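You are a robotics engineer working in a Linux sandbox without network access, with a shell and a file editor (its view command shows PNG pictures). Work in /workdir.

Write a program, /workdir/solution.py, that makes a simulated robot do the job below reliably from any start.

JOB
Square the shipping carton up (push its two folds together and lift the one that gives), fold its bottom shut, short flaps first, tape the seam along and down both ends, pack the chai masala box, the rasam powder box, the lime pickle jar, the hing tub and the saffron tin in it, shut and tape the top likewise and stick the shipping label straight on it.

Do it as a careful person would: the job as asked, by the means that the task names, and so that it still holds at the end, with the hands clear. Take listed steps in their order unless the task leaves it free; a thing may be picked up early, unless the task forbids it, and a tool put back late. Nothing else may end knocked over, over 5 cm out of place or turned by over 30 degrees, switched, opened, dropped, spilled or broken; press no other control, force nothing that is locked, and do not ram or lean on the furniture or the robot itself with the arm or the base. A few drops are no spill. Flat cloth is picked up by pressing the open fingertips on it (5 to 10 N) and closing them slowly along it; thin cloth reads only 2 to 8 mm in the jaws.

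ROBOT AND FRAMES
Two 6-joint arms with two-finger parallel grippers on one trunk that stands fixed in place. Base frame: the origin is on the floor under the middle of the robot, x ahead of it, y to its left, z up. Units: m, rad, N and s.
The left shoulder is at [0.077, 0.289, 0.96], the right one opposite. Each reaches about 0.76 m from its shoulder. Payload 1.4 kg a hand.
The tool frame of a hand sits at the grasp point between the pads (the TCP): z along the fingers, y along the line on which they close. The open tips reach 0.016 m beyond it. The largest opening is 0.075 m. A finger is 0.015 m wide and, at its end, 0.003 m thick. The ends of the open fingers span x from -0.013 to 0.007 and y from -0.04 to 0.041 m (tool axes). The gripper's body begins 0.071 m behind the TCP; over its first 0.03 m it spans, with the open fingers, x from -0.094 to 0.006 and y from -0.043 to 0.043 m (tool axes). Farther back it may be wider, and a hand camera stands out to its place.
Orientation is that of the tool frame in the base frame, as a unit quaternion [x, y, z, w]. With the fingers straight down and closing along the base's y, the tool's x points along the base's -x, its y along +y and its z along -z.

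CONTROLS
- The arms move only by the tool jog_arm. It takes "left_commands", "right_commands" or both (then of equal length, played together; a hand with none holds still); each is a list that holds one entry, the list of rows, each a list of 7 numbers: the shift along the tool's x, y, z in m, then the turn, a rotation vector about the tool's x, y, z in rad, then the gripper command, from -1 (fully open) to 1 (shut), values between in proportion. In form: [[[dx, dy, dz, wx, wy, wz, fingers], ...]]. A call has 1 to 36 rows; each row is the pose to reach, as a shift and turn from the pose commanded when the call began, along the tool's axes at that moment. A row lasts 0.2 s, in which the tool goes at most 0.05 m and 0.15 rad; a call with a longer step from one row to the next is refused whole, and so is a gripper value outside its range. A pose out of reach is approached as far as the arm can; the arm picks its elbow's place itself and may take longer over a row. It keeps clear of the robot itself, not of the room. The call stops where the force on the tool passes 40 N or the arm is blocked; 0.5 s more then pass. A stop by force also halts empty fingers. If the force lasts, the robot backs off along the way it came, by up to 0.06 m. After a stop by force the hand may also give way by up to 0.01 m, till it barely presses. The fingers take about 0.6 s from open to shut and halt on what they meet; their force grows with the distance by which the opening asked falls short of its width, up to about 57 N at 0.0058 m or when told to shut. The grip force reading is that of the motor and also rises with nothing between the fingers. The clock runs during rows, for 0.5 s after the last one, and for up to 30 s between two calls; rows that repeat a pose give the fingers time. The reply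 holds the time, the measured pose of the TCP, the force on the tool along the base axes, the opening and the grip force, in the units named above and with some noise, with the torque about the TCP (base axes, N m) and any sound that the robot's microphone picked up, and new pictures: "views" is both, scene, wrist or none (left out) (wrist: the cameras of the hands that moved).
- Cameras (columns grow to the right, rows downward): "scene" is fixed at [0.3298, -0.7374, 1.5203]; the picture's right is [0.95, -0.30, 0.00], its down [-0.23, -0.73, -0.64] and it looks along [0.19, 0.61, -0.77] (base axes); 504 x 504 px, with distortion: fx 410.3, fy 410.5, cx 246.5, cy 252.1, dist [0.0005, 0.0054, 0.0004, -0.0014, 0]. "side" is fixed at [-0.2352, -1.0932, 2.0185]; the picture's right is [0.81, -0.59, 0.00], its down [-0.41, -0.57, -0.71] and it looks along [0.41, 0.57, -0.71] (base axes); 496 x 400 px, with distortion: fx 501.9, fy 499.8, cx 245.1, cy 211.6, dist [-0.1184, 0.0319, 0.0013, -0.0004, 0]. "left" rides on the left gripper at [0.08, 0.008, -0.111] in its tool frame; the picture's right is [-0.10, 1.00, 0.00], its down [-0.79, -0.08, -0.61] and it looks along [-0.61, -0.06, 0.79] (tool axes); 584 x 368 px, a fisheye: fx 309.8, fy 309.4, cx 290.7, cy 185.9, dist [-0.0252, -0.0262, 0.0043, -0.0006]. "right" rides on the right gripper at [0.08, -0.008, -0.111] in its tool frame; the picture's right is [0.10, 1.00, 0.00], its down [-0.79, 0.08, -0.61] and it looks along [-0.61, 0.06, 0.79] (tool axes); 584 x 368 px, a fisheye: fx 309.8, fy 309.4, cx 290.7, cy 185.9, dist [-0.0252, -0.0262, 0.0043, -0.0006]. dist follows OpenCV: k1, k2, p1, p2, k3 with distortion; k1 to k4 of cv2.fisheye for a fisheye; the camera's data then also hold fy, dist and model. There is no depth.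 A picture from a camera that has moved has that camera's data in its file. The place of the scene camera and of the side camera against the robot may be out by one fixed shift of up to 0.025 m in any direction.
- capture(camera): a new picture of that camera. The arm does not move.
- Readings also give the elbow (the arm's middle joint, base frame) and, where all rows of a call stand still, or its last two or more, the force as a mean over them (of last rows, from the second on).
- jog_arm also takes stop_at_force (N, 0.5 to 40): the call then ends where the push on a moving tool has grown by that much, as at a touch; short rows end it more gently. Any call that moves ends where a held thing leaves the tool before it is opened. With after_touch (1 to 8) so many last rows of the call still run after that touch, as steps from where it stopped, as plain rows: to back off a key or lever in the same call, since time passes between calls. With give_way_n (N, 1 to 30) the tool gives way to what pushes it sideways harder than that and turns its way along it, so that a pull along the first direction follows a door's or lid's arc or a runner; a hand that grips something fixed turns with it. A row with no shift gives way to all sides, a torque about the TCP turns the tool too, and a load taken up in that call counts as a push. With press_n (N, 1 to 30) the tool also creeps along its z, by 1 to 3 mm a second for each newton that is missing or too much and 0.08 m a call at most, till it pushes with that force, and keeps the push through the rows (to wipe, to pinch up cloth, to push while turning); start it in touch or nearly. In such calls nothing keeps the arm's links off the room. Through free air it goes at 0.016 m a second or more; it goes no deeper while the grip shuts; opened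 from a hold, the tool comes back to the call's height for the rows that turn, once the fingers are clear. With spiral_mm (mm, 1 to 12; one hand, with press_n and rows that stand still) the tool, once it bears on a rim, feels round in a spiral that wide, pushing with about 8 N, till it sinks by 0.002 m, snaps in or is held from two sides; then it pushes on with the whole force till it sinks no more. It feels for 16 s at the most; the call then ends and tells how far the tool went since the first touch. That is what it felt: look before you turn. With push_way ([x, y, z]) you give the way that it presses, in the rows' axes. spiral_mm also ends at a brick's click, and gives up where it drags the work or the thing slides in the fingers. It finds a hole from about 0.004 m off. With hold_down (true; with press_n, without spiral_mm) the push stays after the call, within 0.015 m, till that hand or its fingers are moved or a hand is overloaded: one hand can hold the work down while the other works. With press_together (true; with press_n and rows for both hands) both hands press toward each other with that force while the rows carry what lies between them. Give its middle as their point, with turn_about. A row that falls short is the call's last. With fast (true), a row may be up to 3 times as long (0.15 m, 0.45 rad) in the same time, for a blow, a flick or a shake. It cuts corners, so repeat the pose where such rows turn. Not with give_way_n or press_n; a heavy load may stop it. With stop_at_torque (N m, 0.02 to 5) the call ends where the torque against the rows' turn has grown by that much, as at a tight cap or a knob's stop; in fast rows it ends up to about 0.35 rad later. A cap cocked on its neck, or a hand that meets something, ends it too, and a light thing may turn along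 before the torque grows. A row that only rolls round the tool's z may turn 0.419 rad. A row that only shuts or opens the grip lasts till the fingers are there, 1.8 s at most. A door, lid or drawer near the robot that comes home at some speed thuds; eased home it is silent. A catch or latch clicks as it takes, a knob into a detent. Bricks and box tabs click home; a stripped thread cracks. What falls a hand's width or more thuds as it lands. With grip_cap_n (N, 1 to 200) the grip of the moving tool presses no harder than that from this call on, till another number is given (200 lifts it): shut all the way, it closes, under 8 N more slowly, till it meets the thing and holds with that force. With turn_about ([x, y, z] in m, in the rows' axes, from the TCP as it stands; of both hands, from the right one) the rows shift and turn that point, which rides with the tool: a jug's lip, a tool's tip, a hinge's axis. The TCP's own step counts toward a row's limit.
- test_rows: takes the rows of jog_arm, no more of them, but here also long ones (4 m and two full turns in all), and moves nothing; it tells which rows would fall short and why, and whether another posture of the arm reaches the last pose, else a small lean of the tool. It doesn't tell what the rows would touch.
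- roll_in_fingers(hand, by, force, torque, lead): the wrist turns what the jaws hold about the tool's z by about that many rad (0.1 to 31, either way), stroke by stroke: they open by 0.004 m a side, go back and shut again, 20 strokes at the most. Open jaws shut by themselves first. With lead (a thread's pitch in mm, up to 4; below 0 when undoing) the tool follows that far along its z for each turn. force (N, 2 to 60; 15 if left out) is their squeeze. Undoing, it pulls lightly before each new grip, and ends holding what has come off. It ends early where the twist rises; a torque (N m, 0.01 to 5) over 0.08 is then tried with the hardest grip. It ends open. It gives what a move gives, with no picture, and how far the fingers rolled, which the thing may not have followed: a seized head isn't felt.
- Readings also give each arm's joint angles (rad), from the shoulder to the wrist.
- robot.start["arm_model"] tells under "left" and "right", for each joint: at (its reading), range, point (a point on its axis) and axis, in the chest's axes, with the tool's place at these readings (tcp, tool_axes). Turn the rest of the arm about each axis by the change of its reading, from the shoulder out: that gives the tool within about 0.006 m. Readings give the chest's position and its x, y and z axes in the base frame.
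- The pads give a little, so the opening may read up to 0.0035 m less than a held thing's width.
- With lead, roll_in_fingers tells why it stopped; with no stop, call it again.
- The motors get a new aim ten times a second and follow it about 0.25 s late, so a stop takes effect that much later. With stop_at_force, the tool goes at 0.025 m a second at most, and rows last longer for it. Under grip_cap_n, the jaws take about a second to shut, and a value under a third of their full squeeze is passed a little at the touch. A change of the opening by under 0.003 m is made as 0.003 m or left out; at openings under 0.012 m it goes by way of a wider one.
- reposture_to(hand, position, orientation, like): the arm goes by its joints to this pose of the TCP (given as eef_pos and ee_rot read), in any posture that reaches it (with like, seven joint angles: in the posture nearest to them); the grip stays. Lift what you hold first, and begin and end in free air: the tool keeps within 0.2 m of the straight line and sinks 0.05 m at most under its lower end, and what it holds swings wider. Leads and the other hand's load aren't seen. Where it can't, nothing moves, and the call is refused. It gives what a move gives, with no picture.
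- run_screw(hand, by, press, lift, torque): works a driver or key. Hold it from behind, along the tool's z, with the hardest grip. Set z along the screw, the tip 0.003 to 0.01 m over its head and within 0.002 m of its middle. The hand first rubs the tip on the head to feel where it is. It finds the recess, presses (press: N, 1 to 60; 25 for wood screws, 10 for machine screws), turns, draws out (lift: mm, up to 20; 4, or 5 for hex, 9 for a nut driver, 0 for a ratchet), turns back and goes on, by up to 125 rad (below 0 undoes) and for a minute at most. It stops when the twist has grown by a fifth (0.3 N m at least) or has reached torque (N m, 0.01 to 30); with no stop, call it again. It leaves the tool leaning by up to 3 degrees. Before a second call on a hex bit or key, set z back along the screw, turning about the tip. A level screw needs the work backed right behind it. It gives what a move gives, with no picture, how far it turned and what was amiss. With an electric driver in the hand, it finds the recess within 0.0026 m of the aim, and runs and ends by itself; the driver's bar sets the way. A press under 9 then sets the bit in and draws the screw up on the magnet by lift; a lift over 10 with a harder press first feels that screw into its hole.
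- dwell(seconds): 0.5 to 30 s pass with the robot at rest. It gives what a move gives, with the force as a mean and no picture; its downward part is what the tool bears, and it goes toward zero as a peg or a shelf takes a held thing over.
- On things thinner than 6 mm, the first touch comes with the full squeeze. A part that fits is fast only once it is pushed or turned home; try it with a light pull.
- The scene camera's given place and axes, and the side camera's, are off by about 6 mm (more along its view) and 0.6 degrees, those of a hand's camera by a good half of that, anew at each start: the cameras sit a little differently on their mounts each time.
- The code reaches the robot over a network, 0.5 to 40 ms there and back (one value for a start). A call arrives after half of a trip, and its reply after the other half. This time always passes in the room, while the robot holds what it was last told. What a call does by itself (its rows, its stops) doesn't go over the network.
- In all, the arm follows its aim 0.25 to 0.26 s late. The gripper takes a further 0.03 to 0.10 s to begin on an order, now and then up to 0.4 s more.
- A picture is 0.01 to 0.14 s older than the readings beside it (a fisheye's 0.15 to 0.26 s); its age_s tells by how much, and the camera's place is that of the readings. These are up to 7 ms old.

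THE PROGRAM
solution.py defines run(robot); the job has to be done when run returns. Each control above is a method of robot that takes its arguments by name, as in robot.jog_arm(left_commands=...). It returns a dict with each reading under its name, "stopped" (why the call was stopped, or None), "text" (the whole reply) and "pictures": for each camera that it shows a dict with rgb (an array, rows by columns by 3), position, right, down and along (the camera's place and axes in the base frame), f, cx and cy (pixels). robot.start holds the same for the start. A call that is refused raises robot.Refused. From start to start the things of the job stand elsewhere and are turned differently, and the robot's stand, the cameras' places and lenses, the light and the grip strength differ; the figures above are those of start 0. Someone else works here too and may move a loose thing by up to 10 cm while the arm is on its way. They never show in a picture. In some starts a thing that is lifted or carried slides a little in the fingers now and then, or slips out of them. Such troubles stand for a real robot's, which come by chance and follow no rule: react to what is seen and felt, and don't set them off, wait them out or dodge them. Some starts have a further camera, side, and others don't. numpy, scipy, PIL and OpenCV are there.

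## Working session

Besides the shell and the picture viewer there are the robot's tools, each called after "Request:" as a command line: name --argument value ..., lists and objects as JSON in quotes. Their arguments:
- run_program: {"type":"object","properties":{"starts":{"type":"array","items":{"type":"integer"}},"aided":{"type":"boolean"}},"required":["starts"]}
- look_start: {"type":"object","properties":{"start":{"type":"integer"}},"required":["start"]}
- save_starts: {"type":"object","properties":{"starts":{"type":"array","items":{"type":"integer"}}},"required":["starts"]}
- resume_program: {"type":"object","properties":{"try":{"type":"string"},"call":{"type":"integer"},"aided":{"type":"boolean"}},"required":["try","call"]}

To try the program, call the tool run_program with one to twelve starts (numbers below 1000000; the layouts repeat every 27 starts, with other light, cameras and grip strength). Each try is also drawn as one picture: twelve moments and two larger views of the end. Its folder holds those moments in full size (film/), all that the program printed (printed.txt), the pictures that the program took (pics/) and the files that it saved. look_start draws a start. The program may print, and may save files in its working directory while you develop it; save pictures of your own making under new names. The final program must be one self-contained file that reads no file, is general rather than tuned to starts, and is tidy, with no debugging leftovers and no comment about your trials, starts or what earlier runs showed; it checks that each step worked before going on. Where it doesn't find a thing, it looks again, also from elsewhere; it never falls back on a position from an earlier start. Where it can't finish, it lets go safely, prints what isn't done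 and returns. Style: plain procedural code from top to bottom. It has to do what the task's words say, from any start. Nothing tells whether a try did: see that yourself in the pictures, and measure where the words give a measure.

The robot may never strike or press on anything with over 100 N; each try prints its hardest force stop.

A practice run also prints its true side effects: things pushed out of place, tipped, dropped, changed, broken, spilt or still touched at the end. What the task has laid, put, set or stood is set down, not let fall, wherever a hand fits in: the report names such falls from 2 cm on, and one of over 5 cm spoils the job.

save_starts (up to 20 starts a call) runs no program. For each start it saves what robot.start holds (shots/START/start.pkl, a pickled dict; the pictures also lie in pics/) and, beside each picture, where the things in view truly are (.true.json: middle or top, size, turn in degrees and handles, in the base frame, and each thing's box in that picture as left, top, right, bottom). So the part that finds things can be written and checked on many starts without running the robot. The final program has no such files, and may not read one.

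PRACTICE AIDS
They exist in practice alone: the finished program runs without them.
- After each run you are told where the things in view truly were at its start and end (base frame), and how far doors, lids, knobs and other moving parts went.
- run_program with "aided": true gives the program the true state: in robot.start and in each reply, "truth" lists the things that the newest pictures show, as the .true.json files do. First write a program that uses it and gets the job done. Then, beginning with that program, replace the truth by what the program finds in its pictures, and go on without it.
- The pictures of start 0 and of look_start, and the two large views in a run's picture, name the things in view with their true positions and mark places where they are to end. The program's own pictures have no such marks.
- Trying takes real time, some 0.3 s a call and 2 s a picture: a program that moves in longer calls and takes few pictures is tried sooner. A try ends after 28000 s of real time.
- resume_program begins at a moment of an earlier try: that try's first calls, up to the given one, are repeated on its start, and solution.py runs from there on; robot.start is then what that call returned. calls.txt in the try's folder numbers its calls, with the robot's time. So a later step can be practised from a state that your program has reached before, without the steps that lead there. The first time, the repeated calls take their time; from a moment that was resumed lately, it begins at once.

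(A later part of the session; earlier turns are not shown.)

```bash
cd /workdir; cat src/motion.py src/space.py
```

```text
from geo import *
import re
from types import SimpleNamespace

HANDS = ('left', 'right')
SIDE = {'left': 1.0, 'right': -1.0}
SLACK = V(0.0063, 0.004, 0.009, 0.014, 0.015, 0.017)
SLACK_BY_LOAD = V(0, 0.019, 0.006, 0.009, 0.018, 0)
STIFF = V(80, 80, 80, 10, 10, 10)
BACKLASH = V(0.003, 0.0015, 0.0005, 0.0015, 0.003, 0.004)
# One arm's unknowns: joint offsets (6), sag (4), shift and turn of its root (6), shift and turn of its camera (6).
ARM_MEAN = np.r_[np.zeros(6), 0.008, 0.0, 0.012, 0.012, np.zeros(12)]
ARM_SPREAD = np.r_[0.012, 0.015, 0.02, 0.04, 0.04, 0.03, 0.008, 0.015, 0.01, 0.01, [0.008] * 3, [0.01] * 3, [0.003] * 3, [0.007] * 3]


G = SimpleNamespace()


class Trouble(Exception):
    """A step that could not be done."""


class Slipped(Trouble):
    """What a hand carried has left it."""


def log(*a):  # dev
    G.__dict__.get('say', print)(*a)  # dev


def begin(robot):
    G.robot, G.r, G.heard, G.adrift = robot, robot.start, '', set(HANDS)
    G.cmd, G.q, G.way, G.bias, G.grip, G.arm, G.load, G.mount, G.push, G.point, G.held, G.empty = ({} for _ in range(12))
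    G.fixed, G.cast, G.level, G.blocks, G.at = ({} for _ in range(5))
    G.box, G.carried, G.home, G.needed = SimpleNamespace(flaps={}), None, None, np.zeros((0, 4))
    for h in HANDS:
        G.arm[h], G.load[h], G.grip[h], G.way[h] = ARM_MEAN.copy(), None, -1.0, np.zeros(6)
        G.point[h], G.held[h] = Z * 0.016, np.zeros((0, 4))
        cam, (p, R) = cam_of(G.r['pictures'][h]), read_pose(h)
        G.mount[h] = (R.T @ (cam['p'] - p), R.T @ cam['R'])
        resync(h)


def read_pose(h):
    return np.array(G.r[h + '_eef_pos'], float), Rot.from_quat(G.r[h + '_ee_rot']).as_matrix()


def weight(h, q):
    """Rough torques of the arm's own weight on its joints."""
    p, R, J, _ = fk(h, q, True)
    F = -Z * 11.8
    t = J.T @ np.r_[F, np.cross(R @ V(-0.04, 0, -0.12), F)]
    upper, fore = 0.264 * math.sin(q[1]), 0.176 * math.sin(q[1] + q[2] - 0.24)
    return V(0, (t[1] + 19.1 * upper + 12.8 * fore) / 8, (t[2] + 12.8 * fore) / 4, t[3], t[4], 0)


def unseen(h, q, way, arm):
    """What the joints truly stand beyond their readings: offsets, sag and backlash."""
    return arm[:6] + np.r_[0, arm[6:10], 0] * weight(h, q) - BACKLASH * way


def root(h):
    return V(0.06, 0.3 if h == 'left' else -0.3, 0.96)


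def place_of(h, q, arm=None):
    arm = G.arm[h] if arm is None else arm
    p, R = fk(h, q)
    B = turned(arm[13:16])
    return root(h) + B @ (p - root(h)) + arm[10:13], B @ R


def solve(h, p, R):
    B = turned(G.arm[h][13:16])
    return ik(h, root(h) + B.T @ (p - G.arm[h][10:13] - root(h)), B.T @ R)


def reach(h, p, R):
    """Joints for a pose; where the elbow or the wrist would be at its end, the hand leans outward about its working point."""
    point, axis = p + R @ G.point[h], rot(Z, deg(heading(h, p))) @ Y
    for tilt in range(21):
        B = rot(axis, -deg(tilt)) @ R
        q = solve(h, point - B @ G.point[h], B)[0]
        if q[2] > 0.5 and q[3] < LIM[3, 1] - 0.1:
            break
    G.eased = tilt  # dev
    if tilt > 8 and 'say' in vars(G) and time.time() - vars(G).get('told', 0) > 0.5: G.told = time.time(); log('   !! eased', h, tilt, p.round(3))  # dev
    return q


def joints(h):
    q = ik(h, *read_pose(h))[0]
    return q + unseen(h, q, G.way[h], G.arm[h])


def pose(h):
    return place_of(h, joints(h))


def aim(h):
    return place_of(h, G.q[h])


def resync(h):
    G.cmd[h], G.q[h], G.way[h], G.bias[h], G.push[h] = read_pose(h), joints(h), np.zeros(6), np.zeros(6), np.zeros(3)


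def unload(h):
    G.load[h], G.point[h], G.held[h] = None, Z * 0.016, np.zeros((0, 4))


def anchor(h):
    """Rows count from the robot's commanded pose; this makes it the one on record. Where that is refused, it is done later."""
    p, R = G.cmd[h]
    try:
        G.r = G.robot.reposture_to(hand=h, position=p.tolist(), orientation=Rot.from_matrix(R).as_quat().tolist(), like=G.r[h + '_joint angles'])
        G.adrift.discard(h)
    except G.robot.Refused:
        G.adrift.add(h)


def eye(h, p, R, arm=None):
    """Place and axes of a hand's camera when the tool stands at p, R."""
    arm = G.arm[h] if arm is None else arm
    return p + R @ (G.mount[h][0] + arm[16:19]), R @ turned(arm[19:22]) @ G.mount[h][1]


def view(name):
    """The newest picture of a camera, with its calibrated place."""
    cam = cam_of(G.r['pictures'][name])
    if name in HANDS:
        cam['p'], cam['R'] = eye(name, *pose(name))
        cam['q'], cam['way'] = ik(name, *read_pose(name))[0], G.way[name]
    elif name in G.fixed:
        cam['p'], cam['R'] = G.fixed[name]
    cam['name'] = name
    return cam


def lead(h, q, way, push):
    """How far the joints' aims must lead to overcome friction, to bear the load and to push with the fingertips."""
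    p, R, J, _ = fk(h, q, True)
    wrench = np.r_[push, np.cross(R @ G.point[h], push)]
    if G.load[h]:
        F = Z * G.load[h][0] * 9.81
        wrench += np.r_[F, np.cross(R @ G.load[h][1], F)]
    torque, own = J.T @ wrench, weight(h, q)
    borne = np.abs(own - torque / V(1, 8, 4, 1, 1, 1))
    return torque / STIFF + (SLACK + SLACK_BY_LOAD * borne) * way - V(0, 0.001, 0.001, 0.002, 0, 0) - V(0, 0.003, 0, 0, 0.01, 0) * own


def lasting(h, p, R, push):
    """A push, lessened where it needs so long a lead that the robot would in time take the arm for blocked."""
    J = fk(h, reach(h, p, R), True)[2]
    give = J.T @ np.r_[push, np.cross(R @ G.point[h], push)] / STIFF
    return push * 0.115 / max(0.115, np.linalg.norm(J[:3] @ give))


def between(a, b, t):
    return a[0] + (b[0] - a[0]) * t, a[1] @ turned(rotvec(a[1].T @ b[1]) * t)


def span(a, b, step, turn):
    return max(1, math.ceil(np.linalg.norm(b[0] - a[0]) / step - 1e-6), math.ceil(np.linalg.norm(rotvec(a[1].T @ b[1])) / turn - 1e-6))


def go(ways, step=0.035, turn=0.12, **kw):
    """ways: {hand: [(p, R[, grip[, push]]), ...]}; the hands pass their way points together."""
    last = {h: (*aim(h), G.grip[h], G.push[h]) for h in ways}
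    track = {h: [] for h in ways}
    for i in range(max(len(w) for w in ways.values())):
        nxt = {}
        for h, w in ways.items():
            e = w[min(i, len(w) - 1)]
            nxt[h] = (*e, *last[h][len(e):])
        n = max(span(last[h], nxt[h], step, turn) for h in ways)
        for h in ways:
            for k in range(1, n + 1):
                q = reach(h, *between(last[h], nxt[h], k / n))
                track[h].append((q, nxt[h][2], last[h][3] + (nxt[h][3] - last[h][3]) * k / n))
        last = nxt
    return drive(track, **kw)


def drive(track, again=2, **kw):
    """Plays tracks of (joints, grip[, push]), with the aims led by the joints' friction and the sag under load.

    A hard touch stops the robot although the force does not last; the rest of the track is then played again."""
    track = {h: [(*e, G.push[h])[:3] for e in entries] for h, entries in track.items()}
    for h in G.adrift & set(track):
        anchor(h)
    steps, index, prev = [], [], dict(G.cmd)
    way, q0 = dict(G.way), dict(G.q)
    for i in range(len(next(iter(track.values())))):
        now = {}
        for h in track:
            q, g, F = track[h][i]
            way[h] = np.clip(way[h] + (q - q0[h]) / 0.004, -1, 1)
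            G.bias[h] = G.bias[h] * np.exp(-np.abs(q - q0[h]) / 0.12 - np.abs(q - q0[h]).max() / 0.5)
            q0[h] = q
            qc = q - unseen(h, q, way[h], G.arm[h]) + G.bias[h] + lead(h, q, way[h], F)
            qc = np.clip(qc, LIM[:, 0] + V(0.01, 0.01, 0.26, 0.01, 0.03, 0.01), LIM[:, 1] - V(0.01, 0.01, 0.01, 0.01, 0.03, 0.01))
            now[h] = (fk(h, qc), g, q, way[h], F)
        n = max(span(prev[h], now[h][0], 0.048, 0.145) for h in track)
        steps += [{h: (between(prev[h], now[h][0], k / n), *now[h][1:]) for h in track} for k in range(1, n + 1)]
        index += [i] * n
        prev = {h: now[h][0] for h in track}
    for i in range(0, len(steps), 36):
        part, args = steps[i:i + 36], {}
        for h in track:
            p0, R0 = G.cmd[h]
            args[h + '_commands'] = [[[*map(float, R0.T @ (s[h][0][0] - p0)), *map(float, rotvec(R0.T @ s[h][0][1])), float(s[h][1])] for s in part]]
        G.r = G.robot.jog_arm(**args, **kw)
        G.heard += G.r['text']
        ended = re.search(r'(?:stopped in|out of reach[^:]*:) row (\d+)', G.r['text'])
        row = min(len(part), int(ended[1])) - 1 if ended else len(part) - 1
        for h in track:
            G.cmd[h], G.grip[h], G.q[h], G.way[h], G.push[h] = part[row][h]
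        if G.r['stopped']:
            why, holding = G.r['text'], {h: [(G.q[h], G.grip[h], G.push[h])] * 2 for h in HANDS if h not in track and G.push[h].any()}
            for h in HANDS:
                resync(h)
                G.adrift.add(h)
            if holding:
                drive(holding, 0)
            for h in re.findall(r'(left|right) hand\): the held thing left', why):
                if G.load[h]:
                    unload(h)
                    raise Slipped(f'something slipped out of the {h} hand')
            return again > 0 and 'passed its limit' in why and drive({h: track[h][index[i + row]:] + track[h][-1:] for h in track}, again - 1, **kw)
        if ended:
            for h in re.findall(r'(left|right) hand out of reach', G.r['text']):
                resync(h)
                G.adrift.add(h)
            return False
    return True


def together(steps, **kw):
    """Both hands go through steps of {hand: way point}."""
    return go({h: [s[h] for s in steps] for h in HANDS}, **kw)


def settle(*hands, tries=2, tol=0.002):
    """Nudges the joints until the readings agree with the aims."""
    for _ in range(tries):
        track = {}
        for h in hands:
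            e = G.q[h] - joints(h)
            a, b = aim(h), pose(h)
            if np.linalg.norm(a[0] - b[0]) < tol and np.abs(e).max() < 0.012:
                continue
            big = np.abs(e) > V(0.0015, 0.0015, 0.002, 0.003, 0.004, 0.008)
            same = big & (np.sign(e) == np.sign(G.way[h]))
            G.bias[h] = np.clip(G.bias[h] + np.where(same, e, 0.5 * e * big), -0.05, 0.05)
            G.way[h] = np.where(big & ~same, np.sign(e), G.way[h])
            track[h] = [(G.q[h], G.grip[h])] * 2
        if not track:
            break
        drive(track)


def fingers(h, g, **kw):
    return drive({h: [(G.q[h], g)] * 2}, **kw)


def fingertip(h):
    p, R = pose(h)
    return p + R @ G.point[h]


def lag(h):
    return pose(h)[0] - aim(h)[0]


def lean(heading, tilt, roll=0.0):
    """Tool axes: fingers tilted from straight down toward a heading, then rolled (degrees)."""
    return rot(Z, deg(heading)) @ rot(Y, -deg(tilt)) @ DOWN @ rot(Z, deg(roll))


def heading(h, p):
    return math.degrees(math.atan2(p[1] - (0.3 if h == 'left' else -0.3), p[0] - 0.06))


def tip(p, R, *g):
    return (np.asarray(p, float) - R[:, 2] * 0.016, R, *g)


def swing(goals, grip=None, rate=0.11, hold=0, **kw):
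    """Goes by the joints to {hand: (p, R)}."""
    end = {h: reach(h, *g[:2]) for h, g in goals.items()}
    n = 1 + int(max(np.abs(end[h] - G.q[h]).max() for h in end) / rate)
    return drive({h: [(G.q[h] + (end[h] - G.q[h]) * min(1, i / n), G.grip[h] if grip is None else grip) for i in range(1, n + hold + 1)] for h in end}, **kw)
from motion import *

TABLE = 0.74
# Balls (x, y, z, radius in the tool's frame) that make up a finger, and the rest of the hand.
FINGER = np.array([(.003, .001, .012, .004), (-.009, .001, .012, .004), (.002, .003, -.008, .005), (-.018, .003, -.008, .005),
                   (0, .007, -.032, .008), (-.017, .007, -.032, .008), (-.034, .007, -.032, .008),
                   (-.004, .011, -.058, .011), (-.028, .011, -.058, .011), (-.052, .011, -.058, .011), (-.08, .011, -.07, .012)])
PALM = np.array([(x, y, -.09, .02) for x in (-.014, -.044, -.074) for y in (-.026, 0, .026)] +
                [(-.044, 0, -.125, .034), (-.044, 0, -.166, .04), (.087, 0, -.12, .019)] + [(x, 0, -.119, .007) for x in (0, .012, .024, .036, .048, .06)])


def balls(h, q, width=None):
    """Centres and radii of balls that cover an arm and what it holds; the first 22 are the fingers."""
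    width = 0.0375 * (1 - G.grip[h]) if width is None else width
    p, R, J, at = fk(h, q, True)
    finger = FINGER + V(0, width / 2, 0, 0)
    hand = np.vstack([finger, finger * V(1, -1, 1, 1), PALM, G.held[h]])
    up = J[3:, 4] * (1 if h == 'left' else -1)
    arm = [(*(at[4] + up * .05), .035), (*at[3], .042), (*at[2], .052)]
    arm += [(*(at[2] + (at[3] - at[2]) * t), .042) for t in (.2, .4, .6, .8)]
    arm = np.array(arm)
    P = np.vstack([p + hand[:, :3] @ R.T, arm[:, :3]])
    return root(h) + (P - root(h)) @ turned(G.arm[h][13:16]).T + G.arm[h][10:13], np.r_[hand[:, 3], arm[:, 3]]


def whole(h, q, width=None):
    """The same with the upper arm and the arm's foot, as the other arm meets it."""
    P, r = balls(h, q, width)
    at = fk(h, q, True)[3]
    more = [at[1] + (at[2] - at[1]) * t for t in (0, .25, .5, .75)] + [root(h) - Z * .05]
    return np.vstack([P, more]), np.r_[r, [.055] * 5]


def block(centre, yaw, size):
    return np.asarray(centre, float), rot(Z, yaw), np.asarray(size, float) / 2


def gaps(P, r, blocks):
    """Each ball's distance from the nearest block."""
    best = np.full(len(P), 1.0)
    for c, A, half in blocks:
        d = np.abs((P - c) @ A) - half
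        best = np.minimum(best, np.linalg.norm(np.maximum(d, 0), axis=1) + np.minimum(d.max(1), 0))
    return best - r


def other(h):
    return HANDS[1 - HANDS.index(h)]


def room(h, q, skip=(), width=None, mate=None):
    """An arm's distance from the things that are known, and from the other arm's balls."""
    P, r = balls(h, q, width)
    gap = gaps(P, r, [b for name, b in G.blocks.items() if name not in skip]).min()
    if mate is not None:
        gap = min(gap, (np.linalg.norm(P[:, None] - mate[0], axis=2) - r[:, None] - mate[1]).min())
    return gap


def merit(h, poses, touch=(), skip=(), width=None):
    """Above zero if some poses are all in reach and clear, up to 0.025 with ease. The fingers may touch some things; others are skipped."""
    solved = [solve(h, *e[:2]) for e in poses]
    ease = min(0.025, (min(m for q, m in solved) - 0.06) * 0.08)
    for q, _ in solved if ease > 0 else ():
        P, r = balls(h, q, width)
        gap = gaps(P, r, [b for name, b in G.blocks.items() if name not in skip and name not in touch])
        ease = min(ease, gap.min(), gaps(P[22:], r[22:], [G.blocks[name] for name in touch if name in G.blocks]).min())
    return ease


def strides(way, pace):
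    out = []
    for a, b in zip(way, way[1:]):
        n = 1 + int(np.abs(b - a).max() / pace)
        out += [a + (b - a) * i / n for i in range(1, n + 1)]
    return out


def route(h, goal, width, mate):
    """Joint way points to a goal that keep clear of everything; the roomiest that was found."""
    start = G.q[h]
    ends = [(q, room(h, q, (), width, mate)) for q in (start, goal)]

    def lack(way, worst):
        most = 0.0
        steps = strides(way, 0.07)
        for q in steps[1::3] + steps[::3] + steps[2::3]:
            need = min(0.03, *(gap - 0.003 + 0.04 * np.abs(q - e).max() for e, gap in ends))
            most = max(most, need - room(h, q, (), width, mate))
            if most >= worst:
                break
        return most

    best = (lack([start, goal], 9), [start, goal])
    rng = np.random.default_rng(0)
    for i in range(250):
        if best[0] <= 0:
            break
        spread, vias = 0.03 + i * 0.001, []
        for t in ((0.5,), (0.0, 1.0), (0.2, 0.8))[i % 3]:
            p, R = place_of(h, start + (goal - start) * t)
            d = rng.normal(0, spread, 3) * V(0.6, 0.6, 0.7)
            p = p + V(d[0], d[1], abs(d[2]) + spread / 2) - R[:, 2] * spread * rng.random()
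            vias += [q for q, m in (solve(h, p, between((p, R), (p, lean(heading(h, p), 45)), k)[1]) for k in (0, 0.15, 0.3, 0.6)) if m > 0.3][:1]
        way = [start, *vias, goal]
        best = min(best, (lack(way, best[0]), way), key=lambda e: e[0])
    if best[0] > 0: log('   !! route', h, round(best[0], 3), [round(e[1], 3) for e in ends])  # dev
    return best[1]


def travel(goals, grip=None, pace=0.11, hold=1, **kw):
    """Takes the hands by their joints to {hand: (p, R)}, round what is in the way."""
    end = {h: reach(h, *g[:2]) for h, g in goals.items()}
    grips = {h: G.grip[h] if grip is None else grip for h in end}
    width = {h: 0.0375 * (1 - min(grips[h], G.grip[h])) for h in end}
    if len(end) == 2:
        ways = {h: strides(route(h, end[h], width[h], None), pace) for h in end}
        n = max(map(len, ways.values()))
        ways = {h: [w[min(i, len(w) - 1)] for i in range(n + hold)] for h, w in ways.items()}
        apart = [room('left', a, G.blocks, width['left'], whole('right', b, width['right'])) for a, b in zip(ways['left'], ways['right'])]
        if min(apart) > min(0.04, apart[0] - 0.005, apart[-1] - 0.005):
            return drive({h: [(q, grips[h]) for q in ways[h]] for h in end}, 0, **kw)
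    for h in sorted(end, key=lambda h: -room(h, end[h], G.blocks, width[h], whole(other(h), G.q[other(h)]))):
        way = strides(route(h, end[h], width[h], whole(other(h), G.q[other(h)])), pace)
        if not drive({h: [(q, grips[h]) for q in way + way[-1:] * hold]}, 0, **kw):
            return False
    return True
```

```bash
cd /workdir; ls runs/103_start7/pics | grep png | awk -F_ '$1>330 && $1<480' | tr '\n' ' '; cat tools/m.py | head -40; cat src/carton.py src/scene.py
```

```text
337_left.png 338_right.png 339_scene.png 340_side.png 346_left.png 347_right.png 348_scene.png 349_side.png 352_left.png 353_scene.png 354_side.png 356_left.png 358_left.png 360_left.png 361_scene.png 362_side.png 364_left.png 365_scene.png 366_side.png 382_right.png 383_scene.png 384_side.png 387_left.png 388_scene.png 389_side.png 403_right.png 404_scene.png 405_side.png 409_left.png 410_scene.png 411_side.png 427_right.png 428_scene.png 429_side.png 433_left.png 434_scene.png 435_side.png 454_right.png 455_scene.png 456_side.png 460_left.png 461_scene.png 462_side.png #!/usr/bin/env python
# m.py cols spec... ; spec = glob[:x0,y0,x1,y1][:scale]  (last run, or RUN)
import sys,glob,os,cv2,numpy as np
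d='/workdir/runs/'+os.environ.get('RUN','-'); d=d if os.path.isdir(d) else sorted(glob.glob('/workdir/runs/'+os.environ.get('RUN','')+'*'))[-1]
if os.path.exists('/workdir/v/a.png'): os.remove('/workdir/v/a.png')
ims=[]
for s in sys.argv[2:]:
    g,*o=s.split(':'); sc=1; box=None
    for e in o:
        if ',' in e: box=list(map(int,e.split(',')))
        else: sc=float(e)
    for f in sorted(glob.glob(g if g[0]=='/' else f'{d}/pics/{g}.png')):
        im=cv2.imread(f)
        if box: im=im[box[1]:box[3],box[0]:box[2]]
        im=cv2.resize(im,None,fx=sc,fy=sc,interpolation=cv2.INTER_CUBIC if sc>1 else cv2.INTER_AREA)
        cv2.putText(im,os.path.basename(f)[:-4],(2,12),0,.4,(0,255,255),1); ims.append(im)
n=int(sys.argv[1]); rows=[]
for i in range(0,len(ims),n):
    H=max(m.shape[0] for m in ims[i:i+n]); rows.append(np.hstack([np.pad(m,((0,H-m.shape[0]),(0,0),(0,0))) for m in ims[i:i+n]]))
W=max(r.shape[1] for r in rows); a=np.vstack([np.pad(r,((0,0),(0,W-r.shape[1]),(0,0))) for r in rows])
cv2.imwrite('/workdir/v/a.png',a); print(len(ims),a.shape)
from things import *

RIM = 0.051
SIDES = ('left', 'right', 'far', 'near')
CARDBOARD = 'card tape / table paper'
LOOKOUT = {'left': (V(0.28, 0.13, 1.04), lean(-72, 38, -70)), 'right': (V(0.22, -0.34, 1.02), lean(0, 45, -35))}


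def sides(c, psi, skew=0.0):
    """For each side of a carton whose rim has its middle at c: the middle of its hinge, its outward direction and its length."""
    square, leaning = rot(Z, psi), rot(Z, psi + skew)
    return {'left': (c + square @ Y * LONG / 2 - Z * CARD, leaning @ Y, WIDE), 'right': (c - square @ Y * LONG / 2 - Z * CARD, -leaning @ Y, WIDE),
            'far': (c + leaning @ X * WIDE / 2, square @ X, LONG), 'near': (c - leaning @ X * WIDE / 2, -square @ X, LONG)}


def panels(c, psi, skew, flaps, legs):
    """Walls and upper flaps as (middle of one edge, its direction, way to the opposite edge, length); legs: the lower flaps are straight."""
    out = {}
    for name, (hinge, n, length) in sides(c, psi, skew).items():
        a, along = deg(flaps[name]), np.cross(Z, n)
        out['wall ' + name] = (hinge, along, -Z * (2 * (hinge[2] - c[2] + RIM) + (FLAP if legs else 0.002)), length)
        out['flap ' + name] = (hinge, along, (Z * math.cos(a) - n * math.sin(a)) * FLAP, length - 0.006)
    return out


def sheets(parts):
    """The panels, with their thickness, cut into lumps that are small enough to stay convex in a fisheye's picture."""
    out = []
    for mid, along, way, length in parts.values():
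        A = np.array([along * length, way, unit(np.cross(along, way)) * CARD])
        out += [mid + cuboid(a, a + 0.5, 0, 1, -0.5, 0.5) @ A for a in (-0.5, 0)]
    return out


def set_box(**news):
    """Notes what is known of the standing carton (c, psi, skew, legs, angles of the upper flaps), also as obstacles."""
    box = G.box
    for key, value in news.items():
        (box.flaps if key in SIDES else vars(box))[key] = value
    box.c = V(*box.c[:2], TABLE + (2 * RIM + FLAP if box.legs else 2 * RIM + 0.002))
    G.blocks.pop('carton', None)
    for name, (mid, along, way, length) in panels(box.c, box.psi, box.skew, box.flaps, box.legs).items():
        G.blocks[name] = (mid + way / 2, frame(way, x=along), V(length, CARD, np.linalg.norm(way)) / 2)
    return box.c, box.psi


def look(*hands):
    """New pictures from the fixed cameras, and from these hands once they are at their lookouts."""
    away = {h: LOOKOUT[h] for h in hands if np.abs(reach(h, *LOOKOUT[h]) - G.q[h]).max() > 0.02 or G.grip[h] > -1}
    if away:
        travel(away, grip=-1.0, hold=2)
    G.cams = [snap(name) for name in (*hands, *G.watchers)]
    if hands: log('   lookout', *((lag(h) * 1000).round() for h in hands)) if max(np.linalg.norm(lag(h)) for h in hands) > 0.007 else 0  # dev
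    return G.cams


def fit_box(cams, legs, free, guess=None, loose=1.0):
    """Fits the standing carton's place, and its skew and flaps if named in free. Returns the news, the fit's purity and its score."""
    box = G.box
    rim = TABLE + (2 * RIM + FLAP if legs else 2 * RIM + 0.002)

    def news(x):
        return {'skew': box.skew, **box.flaps, 'c': V(x[0], x[1], rim), 'psi': x[2], 'legs': legs, **dict(zip(free, x[3:]))}

    def shape(x):
        n = news(x)
        return {CARDBOARD: sheets(panels(n['c'], n['psi'], n['skew'], n, legs))}
    x = [*(guess or (*box.c[:2], box.psi)), *(box.skew if k == 'skew' else box.flaps[k] for k in free)]
    x, pure, _ = match(cams, shape, x, [0.012 * loose, 0.012 * loose, 0.08 * loose, *(0.08 if k == 'skew' else 12 for k in free)], 0.04 * loose)
    return news(x), pure, covered(cams, shape(x))


def covered(cams, parts):
    """The share of the cardboard in and just round an outline that lies inside it."""
    inside = near = 0.0
    for w in windows(cams, parts, 0.03):
        for crop, mask in outlines(w, parts):
            reach = int(0.025 * w[2] * w[0]['f'][0] / np.linalg.norm(parts[CARDBOARD][0][0] - w[0]['p'])) | 1
            card = np.maximum(crop, 0) / w[2] ** 2
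            inside, near = inside + card[mask > 0].sum(), near + card[cv2.dilate(mask, np.ones((2 * reach + 1,) * 2)) > 0].sum()
    return inside / (near + 1)


def see_box(*hands, free=(), close=()):
    """Measures the standing carton, also with hands that stay close to it; returns the middle of its rim and its turn."""
    cams = look(*hands) + [snap(h) for h in close]
    best = fit_box(cams, G.box.legs, free)
    if min(best[1:]) < 0.94:
        tries = [fit_box(cams, G.box.legs, free, (*(G.box.c[:2] + d), G.box.psi), 3.0) for d in ((0, 0), (0.06, 0), (-0.06, 0), (0, 0.06), (0, -0.06))]
        best = max([best] + tries, key=lambda e: e[1] + e[2])
    G.box.sure = min(best[1:])
    set_box(**best[0])
    G.spy.box(cams, best, free)  # dev
    return G.box.c, G.box.psi


def tape_seen(way):
    """What the last look showed at some distances along the seam from its middle and on down the end walls: tape (1), bare card (-1) or neither."""
    A, u = rot(Z, G.box.psi), np.clip(way, -0.122, 0.122)
    P = G.box.c + np.stack(np.broadcast_arrays(V(-0.045, -0.012, 0.012, 0.045)[:, None], u, 0.002 - np.abs(way - u)), -1) @ A.T
    out = np.where((way == u)[:, None], Z, np.sign(u)[:, None] * (A @ Y))
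    tape, bare = np.zeros((2, len(way)), bool)
    for cam in G.cams:
        brown(cam)
        px, to = project(cam, P), cam['p'] - P[1]
        rb, rg = sample(cam['rb'], px), sample(cam['rg'], px)
        card = is_card(rb, rg) & in_view(cam, px, 2) & (sample(unhidden(cam), px) > 0.9)
        shown = card[0] & card[3] & ((to * out).sum(1) > 0.2 * np.linalg.norm(to, axis=1))
        more = rb[1:3].max(0) - np.maximum(rb[0], rb[3])
        tape, bare = tape | (shown & (more > 0.13)), bare | (shown & card[1] & card[2])
    return np.where(tape, 1, -1 * bare)


def lying_frame(x):
    """Middle and axes of the opened carton as it lies on a long wall, bottom flaps toward the robot; x = (x, y, turn, skew)."""
    return V(x[0], x[1], TABLE + WIDE / 2 * math.cos(x[3]) + CARD / 2), rot(Z, x[2]) @ rot(Y, -math.pi / 2)


def lying_shape(x):
    mid, A = lying_frame(x)
    return {CARDBOARD: [mid + lump @ A.T for lump in sheets(panels(Z * RIM, 0, x[3], dict.fromkeys(SIDES, 0), True))]}


def see_lying(guess):
    """Place (x, y, turn, skew) of the lying carton and how well that fits."""
    cams = look(*HANDS)
    fits = [match(cams, lying_shape, (*guess[:3], deg(skew)), (0.015, 0.015, 0.08, 0.15), 0.07) for skew in (-18, -45, -75)]
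    x, pure, cover = max(((x, pure, covered(cams, lying_shape(x))) for x, pure, _ in fits), key=lambda e: e[1] + e[2])
    G.spy.lying(cams, x, pure, cover)  # dev
    return x, min(pure, cover)


def see_flat(guess):
    """Place (x, y, turn) of the flat carton, looked for near a guess and then everywhere."""
    cams = look(*HANDS)

    def shape(x):
        return {CARDBOARD: [placed(x, cuboid(a * 0.135, (a + 1) * 0.135, b * 0.1025, (b + 1) * 0.1025, 0.002, 0.012)) for a in (-1, 0) for b in (-2, -1, 0, 1)]}
    x, pure, _ = match(cams, shape, guess, (0.015, 0.015, 0.08), 0.07)
    if min(pure, covered(cams, shape(x))) < 0.94:
        anew = find_flat(cams)
        if anew is None:
            raise Trouble('the flat carton is not to be seen')
        anew[2] += math.pi * round((guess[2] - anew[2]) / math.pi)
        x, pure, _ = match(cams, shape, anew, (0.01, 0.01, 0.05), 0.05)
    G.spy.flat(cams, x, pure, covered(cams, shape(x)))  # dev
    G.blocks['carton'] = block((*x[:2], TABLE + 0.007), x[2], (0.272, 0.41, 0.014))
    return x
from carton import *

# Poses (place, heading, tilt, roll) from which the hands look over the table, and shifts of them for a second and third look.
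OVERVIEW = {'left': [(0.43, 0.1, 0.97, -60, 10, -100), (0.27, 0.11, 0.97, -50, 20, -50), (0.48, 0.25, 0.95, -50, 10, 10)],
            'right': [(0.48, -0.53, 1.0, -50, 40, -100), (0.22, -0.64, 0.97, -20, 20, -10), (0.46, -0.27, 1.04, -40, 30, 10)]}
ELSEWHERE = (V(0, 0, 0), V(0.04, -0.03, 0.01), V(0.02, 0.04, -0.02))


def note(name, x):
    """Records where a thing stands on the table, also as an obstacle."""
    G.at[name] = x
    if name in GOODS:
        a, b, high, is_round, _ = GOODS[name]
        G.blocks[name] = block(placed(x, Z * high / 2), x[2], (a - 0.004 * is_round, b - 0.004 * is_round, high))
    elif name == 'gun':
        G.blocks['gun'] = block(placed(x, V(0.07, 0, 0.029)), x[2], (0.17, 0.125, 0.058))
        G.blocks['handle'] = block(placed(x, V(-0.085, -0.019, 0.023)), x[2], (0.14, 0.022, 0.046))
    elif name == 'label':
        G.blocks['feeder'] = block(placed(x, V(0.026, 0, 0.0375)), x[2], (0.12, 0.118, 0.075))
        G.blocks['label'] = block(placed(x, Z * 0.073), x[2], (0.114, 0.076, 0.004))
    elif name == 'leaflet':
        A = rot(Z, x[2]) @ rot(Y, -math.atan2(0.265, 0.193))
        G.blocks['leaflet'] = (placed(x, V(0, 0, 0)) + A @ V(0.164, 0, -0.03), A, V(0.164, 0.22, 0.035))


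def overview(hands, attempt):
    cams = []
    for i in range(3):
        travel({h: (V(*OVERVIEW[h][i][:3]) + ELSEWHERE[attempt], lean(*OVERVIEW[h][i][3:])) for h in hands}, grip=-1.0, hold=2)
        cams += [snap(h) for h in hands]
    return cams + [snap(name) for name in G.watchers]


def spot_thing(cams, name):
    return find_gun(cams) if name == 'gun' else find_label(cams) if name == 'label' else find_good(cams, name)


def find(name, first=0):
    """Looks the table over for a thing, and again from elsewhere."""
    for attempt in range(first, len(ELSEWHERE)):
        x = spot_thing(overview(['right' if name == 'gun' else 'left'], attempt), name)
        if x is not None:
            note(name, x)
            return x
    raise Trouble(f'the {name} is not to be seen')


def recheck(names):
    """Looks anew for those of some goods that the last look showed to be gone from their places."""
    for name in names:
        parts = good_shape(name)(G.at[name])
        said = np.concatenate([[0]] + [crop[mask > 0] / w[2] ** 2 for w in windows(G.cams, parts, 0.0) for crop, mask in outlines(w, parts)])
        if said.sum() < -20:
            log('   gone', name, said.sum(), np.abs(said).sum())  # dev
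            find(name)


def furnish(front, left, right):
    G.table = (front, left, right)
    G.blocks['wall'] = block((0.5, left + 0.11, 1), 0, (2, 0.1, 2))
    G.blocks['table'] = block(((front + 1) / 2, (left + right) / 2, TABLE - 0.04), 0, (1 - front, left - right, 0.08))


def survey():
    """Finds the table's edges and everything on it."""
    G.blocks.update(wall=block((0.5, 0.46, 1), 0, (2, 0.1, 2)), stand=block((0, 0, 0.68), 0, (0.32, 0.9, 0.41)), mast=block((-0.02, 0, 1.2), 0, (0.1, 0.1, 0.7)))
    cams = overview(HANDS, 0)
    furnish(find_edge(cams, 0, 0.22, 0.40, (-0.72, 0.32)), find_edge(cams, 1, 0.52, 0.3, (0.36, 0.8)), find_edge(cams, 1, -0.95, -0.65, (0.36, 0.8)))
    note('leaflet', find_leaflet(cams))
    for name in ('gun', *GOODS, 'label'):
        x = spot_thing(cams, name)
        note(name, find(name, 1) if x is None else x)
        G.spy.thing(name)  # dev
```

```bash
cd /workdir; RUN=103_start7 tools/m.py 3 '382_right' '403_right' '427_right' '454_right' '4[0-9][0-9]_scene:150,120,380,330:2' ; ls runs/103_start7/film | tr '\n' ' '; grep -n "pack\|ckpt" runs/103_start7/log.txt | head -20
```

```text
12 (1628, 1752, 3)
00_0s.png 01_82s.png 02_178s.png 03_353s.png 04_486s.png 05_594s.png 06_690s.png 07_791s.png 08_870s.png 09_973s.png 10_1024s.png 11_1099s.png 33:[62 100s] == ckpt 1 call 62 18:25:55 cpu 8
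48:[110 178s] == ckpt 2 call 110 18:27:22 cpu 12
53:[122 203s] == ckpt 3 call 122 18:27:50 cpu 12
72:[180 321s] == ckpt 4 call 180 18:30:00 cpu 15
127:[289 514s] == ckpt 5 call 289 18:33:51 cpu 18
135:[314 574s] == ckpt 6 call 314 18:34:35 cpu 20
136:[314 574s] == 6 packing
175:[451 763s] == ckpt 7 call 451 18:37:45 cpu 25
192:[497 857s] == ckpt 8 call 497 18:40:28 cpu 28
231:[575 995s] == ckpt 9 call 575 18:46:11 cpu 30
241:[623 1069s] == ckpt 10 call 623 18:48:48 cpu 33
247:[642 1099s] == ckpt 11 call 642 18:49:34 cpu 34
```

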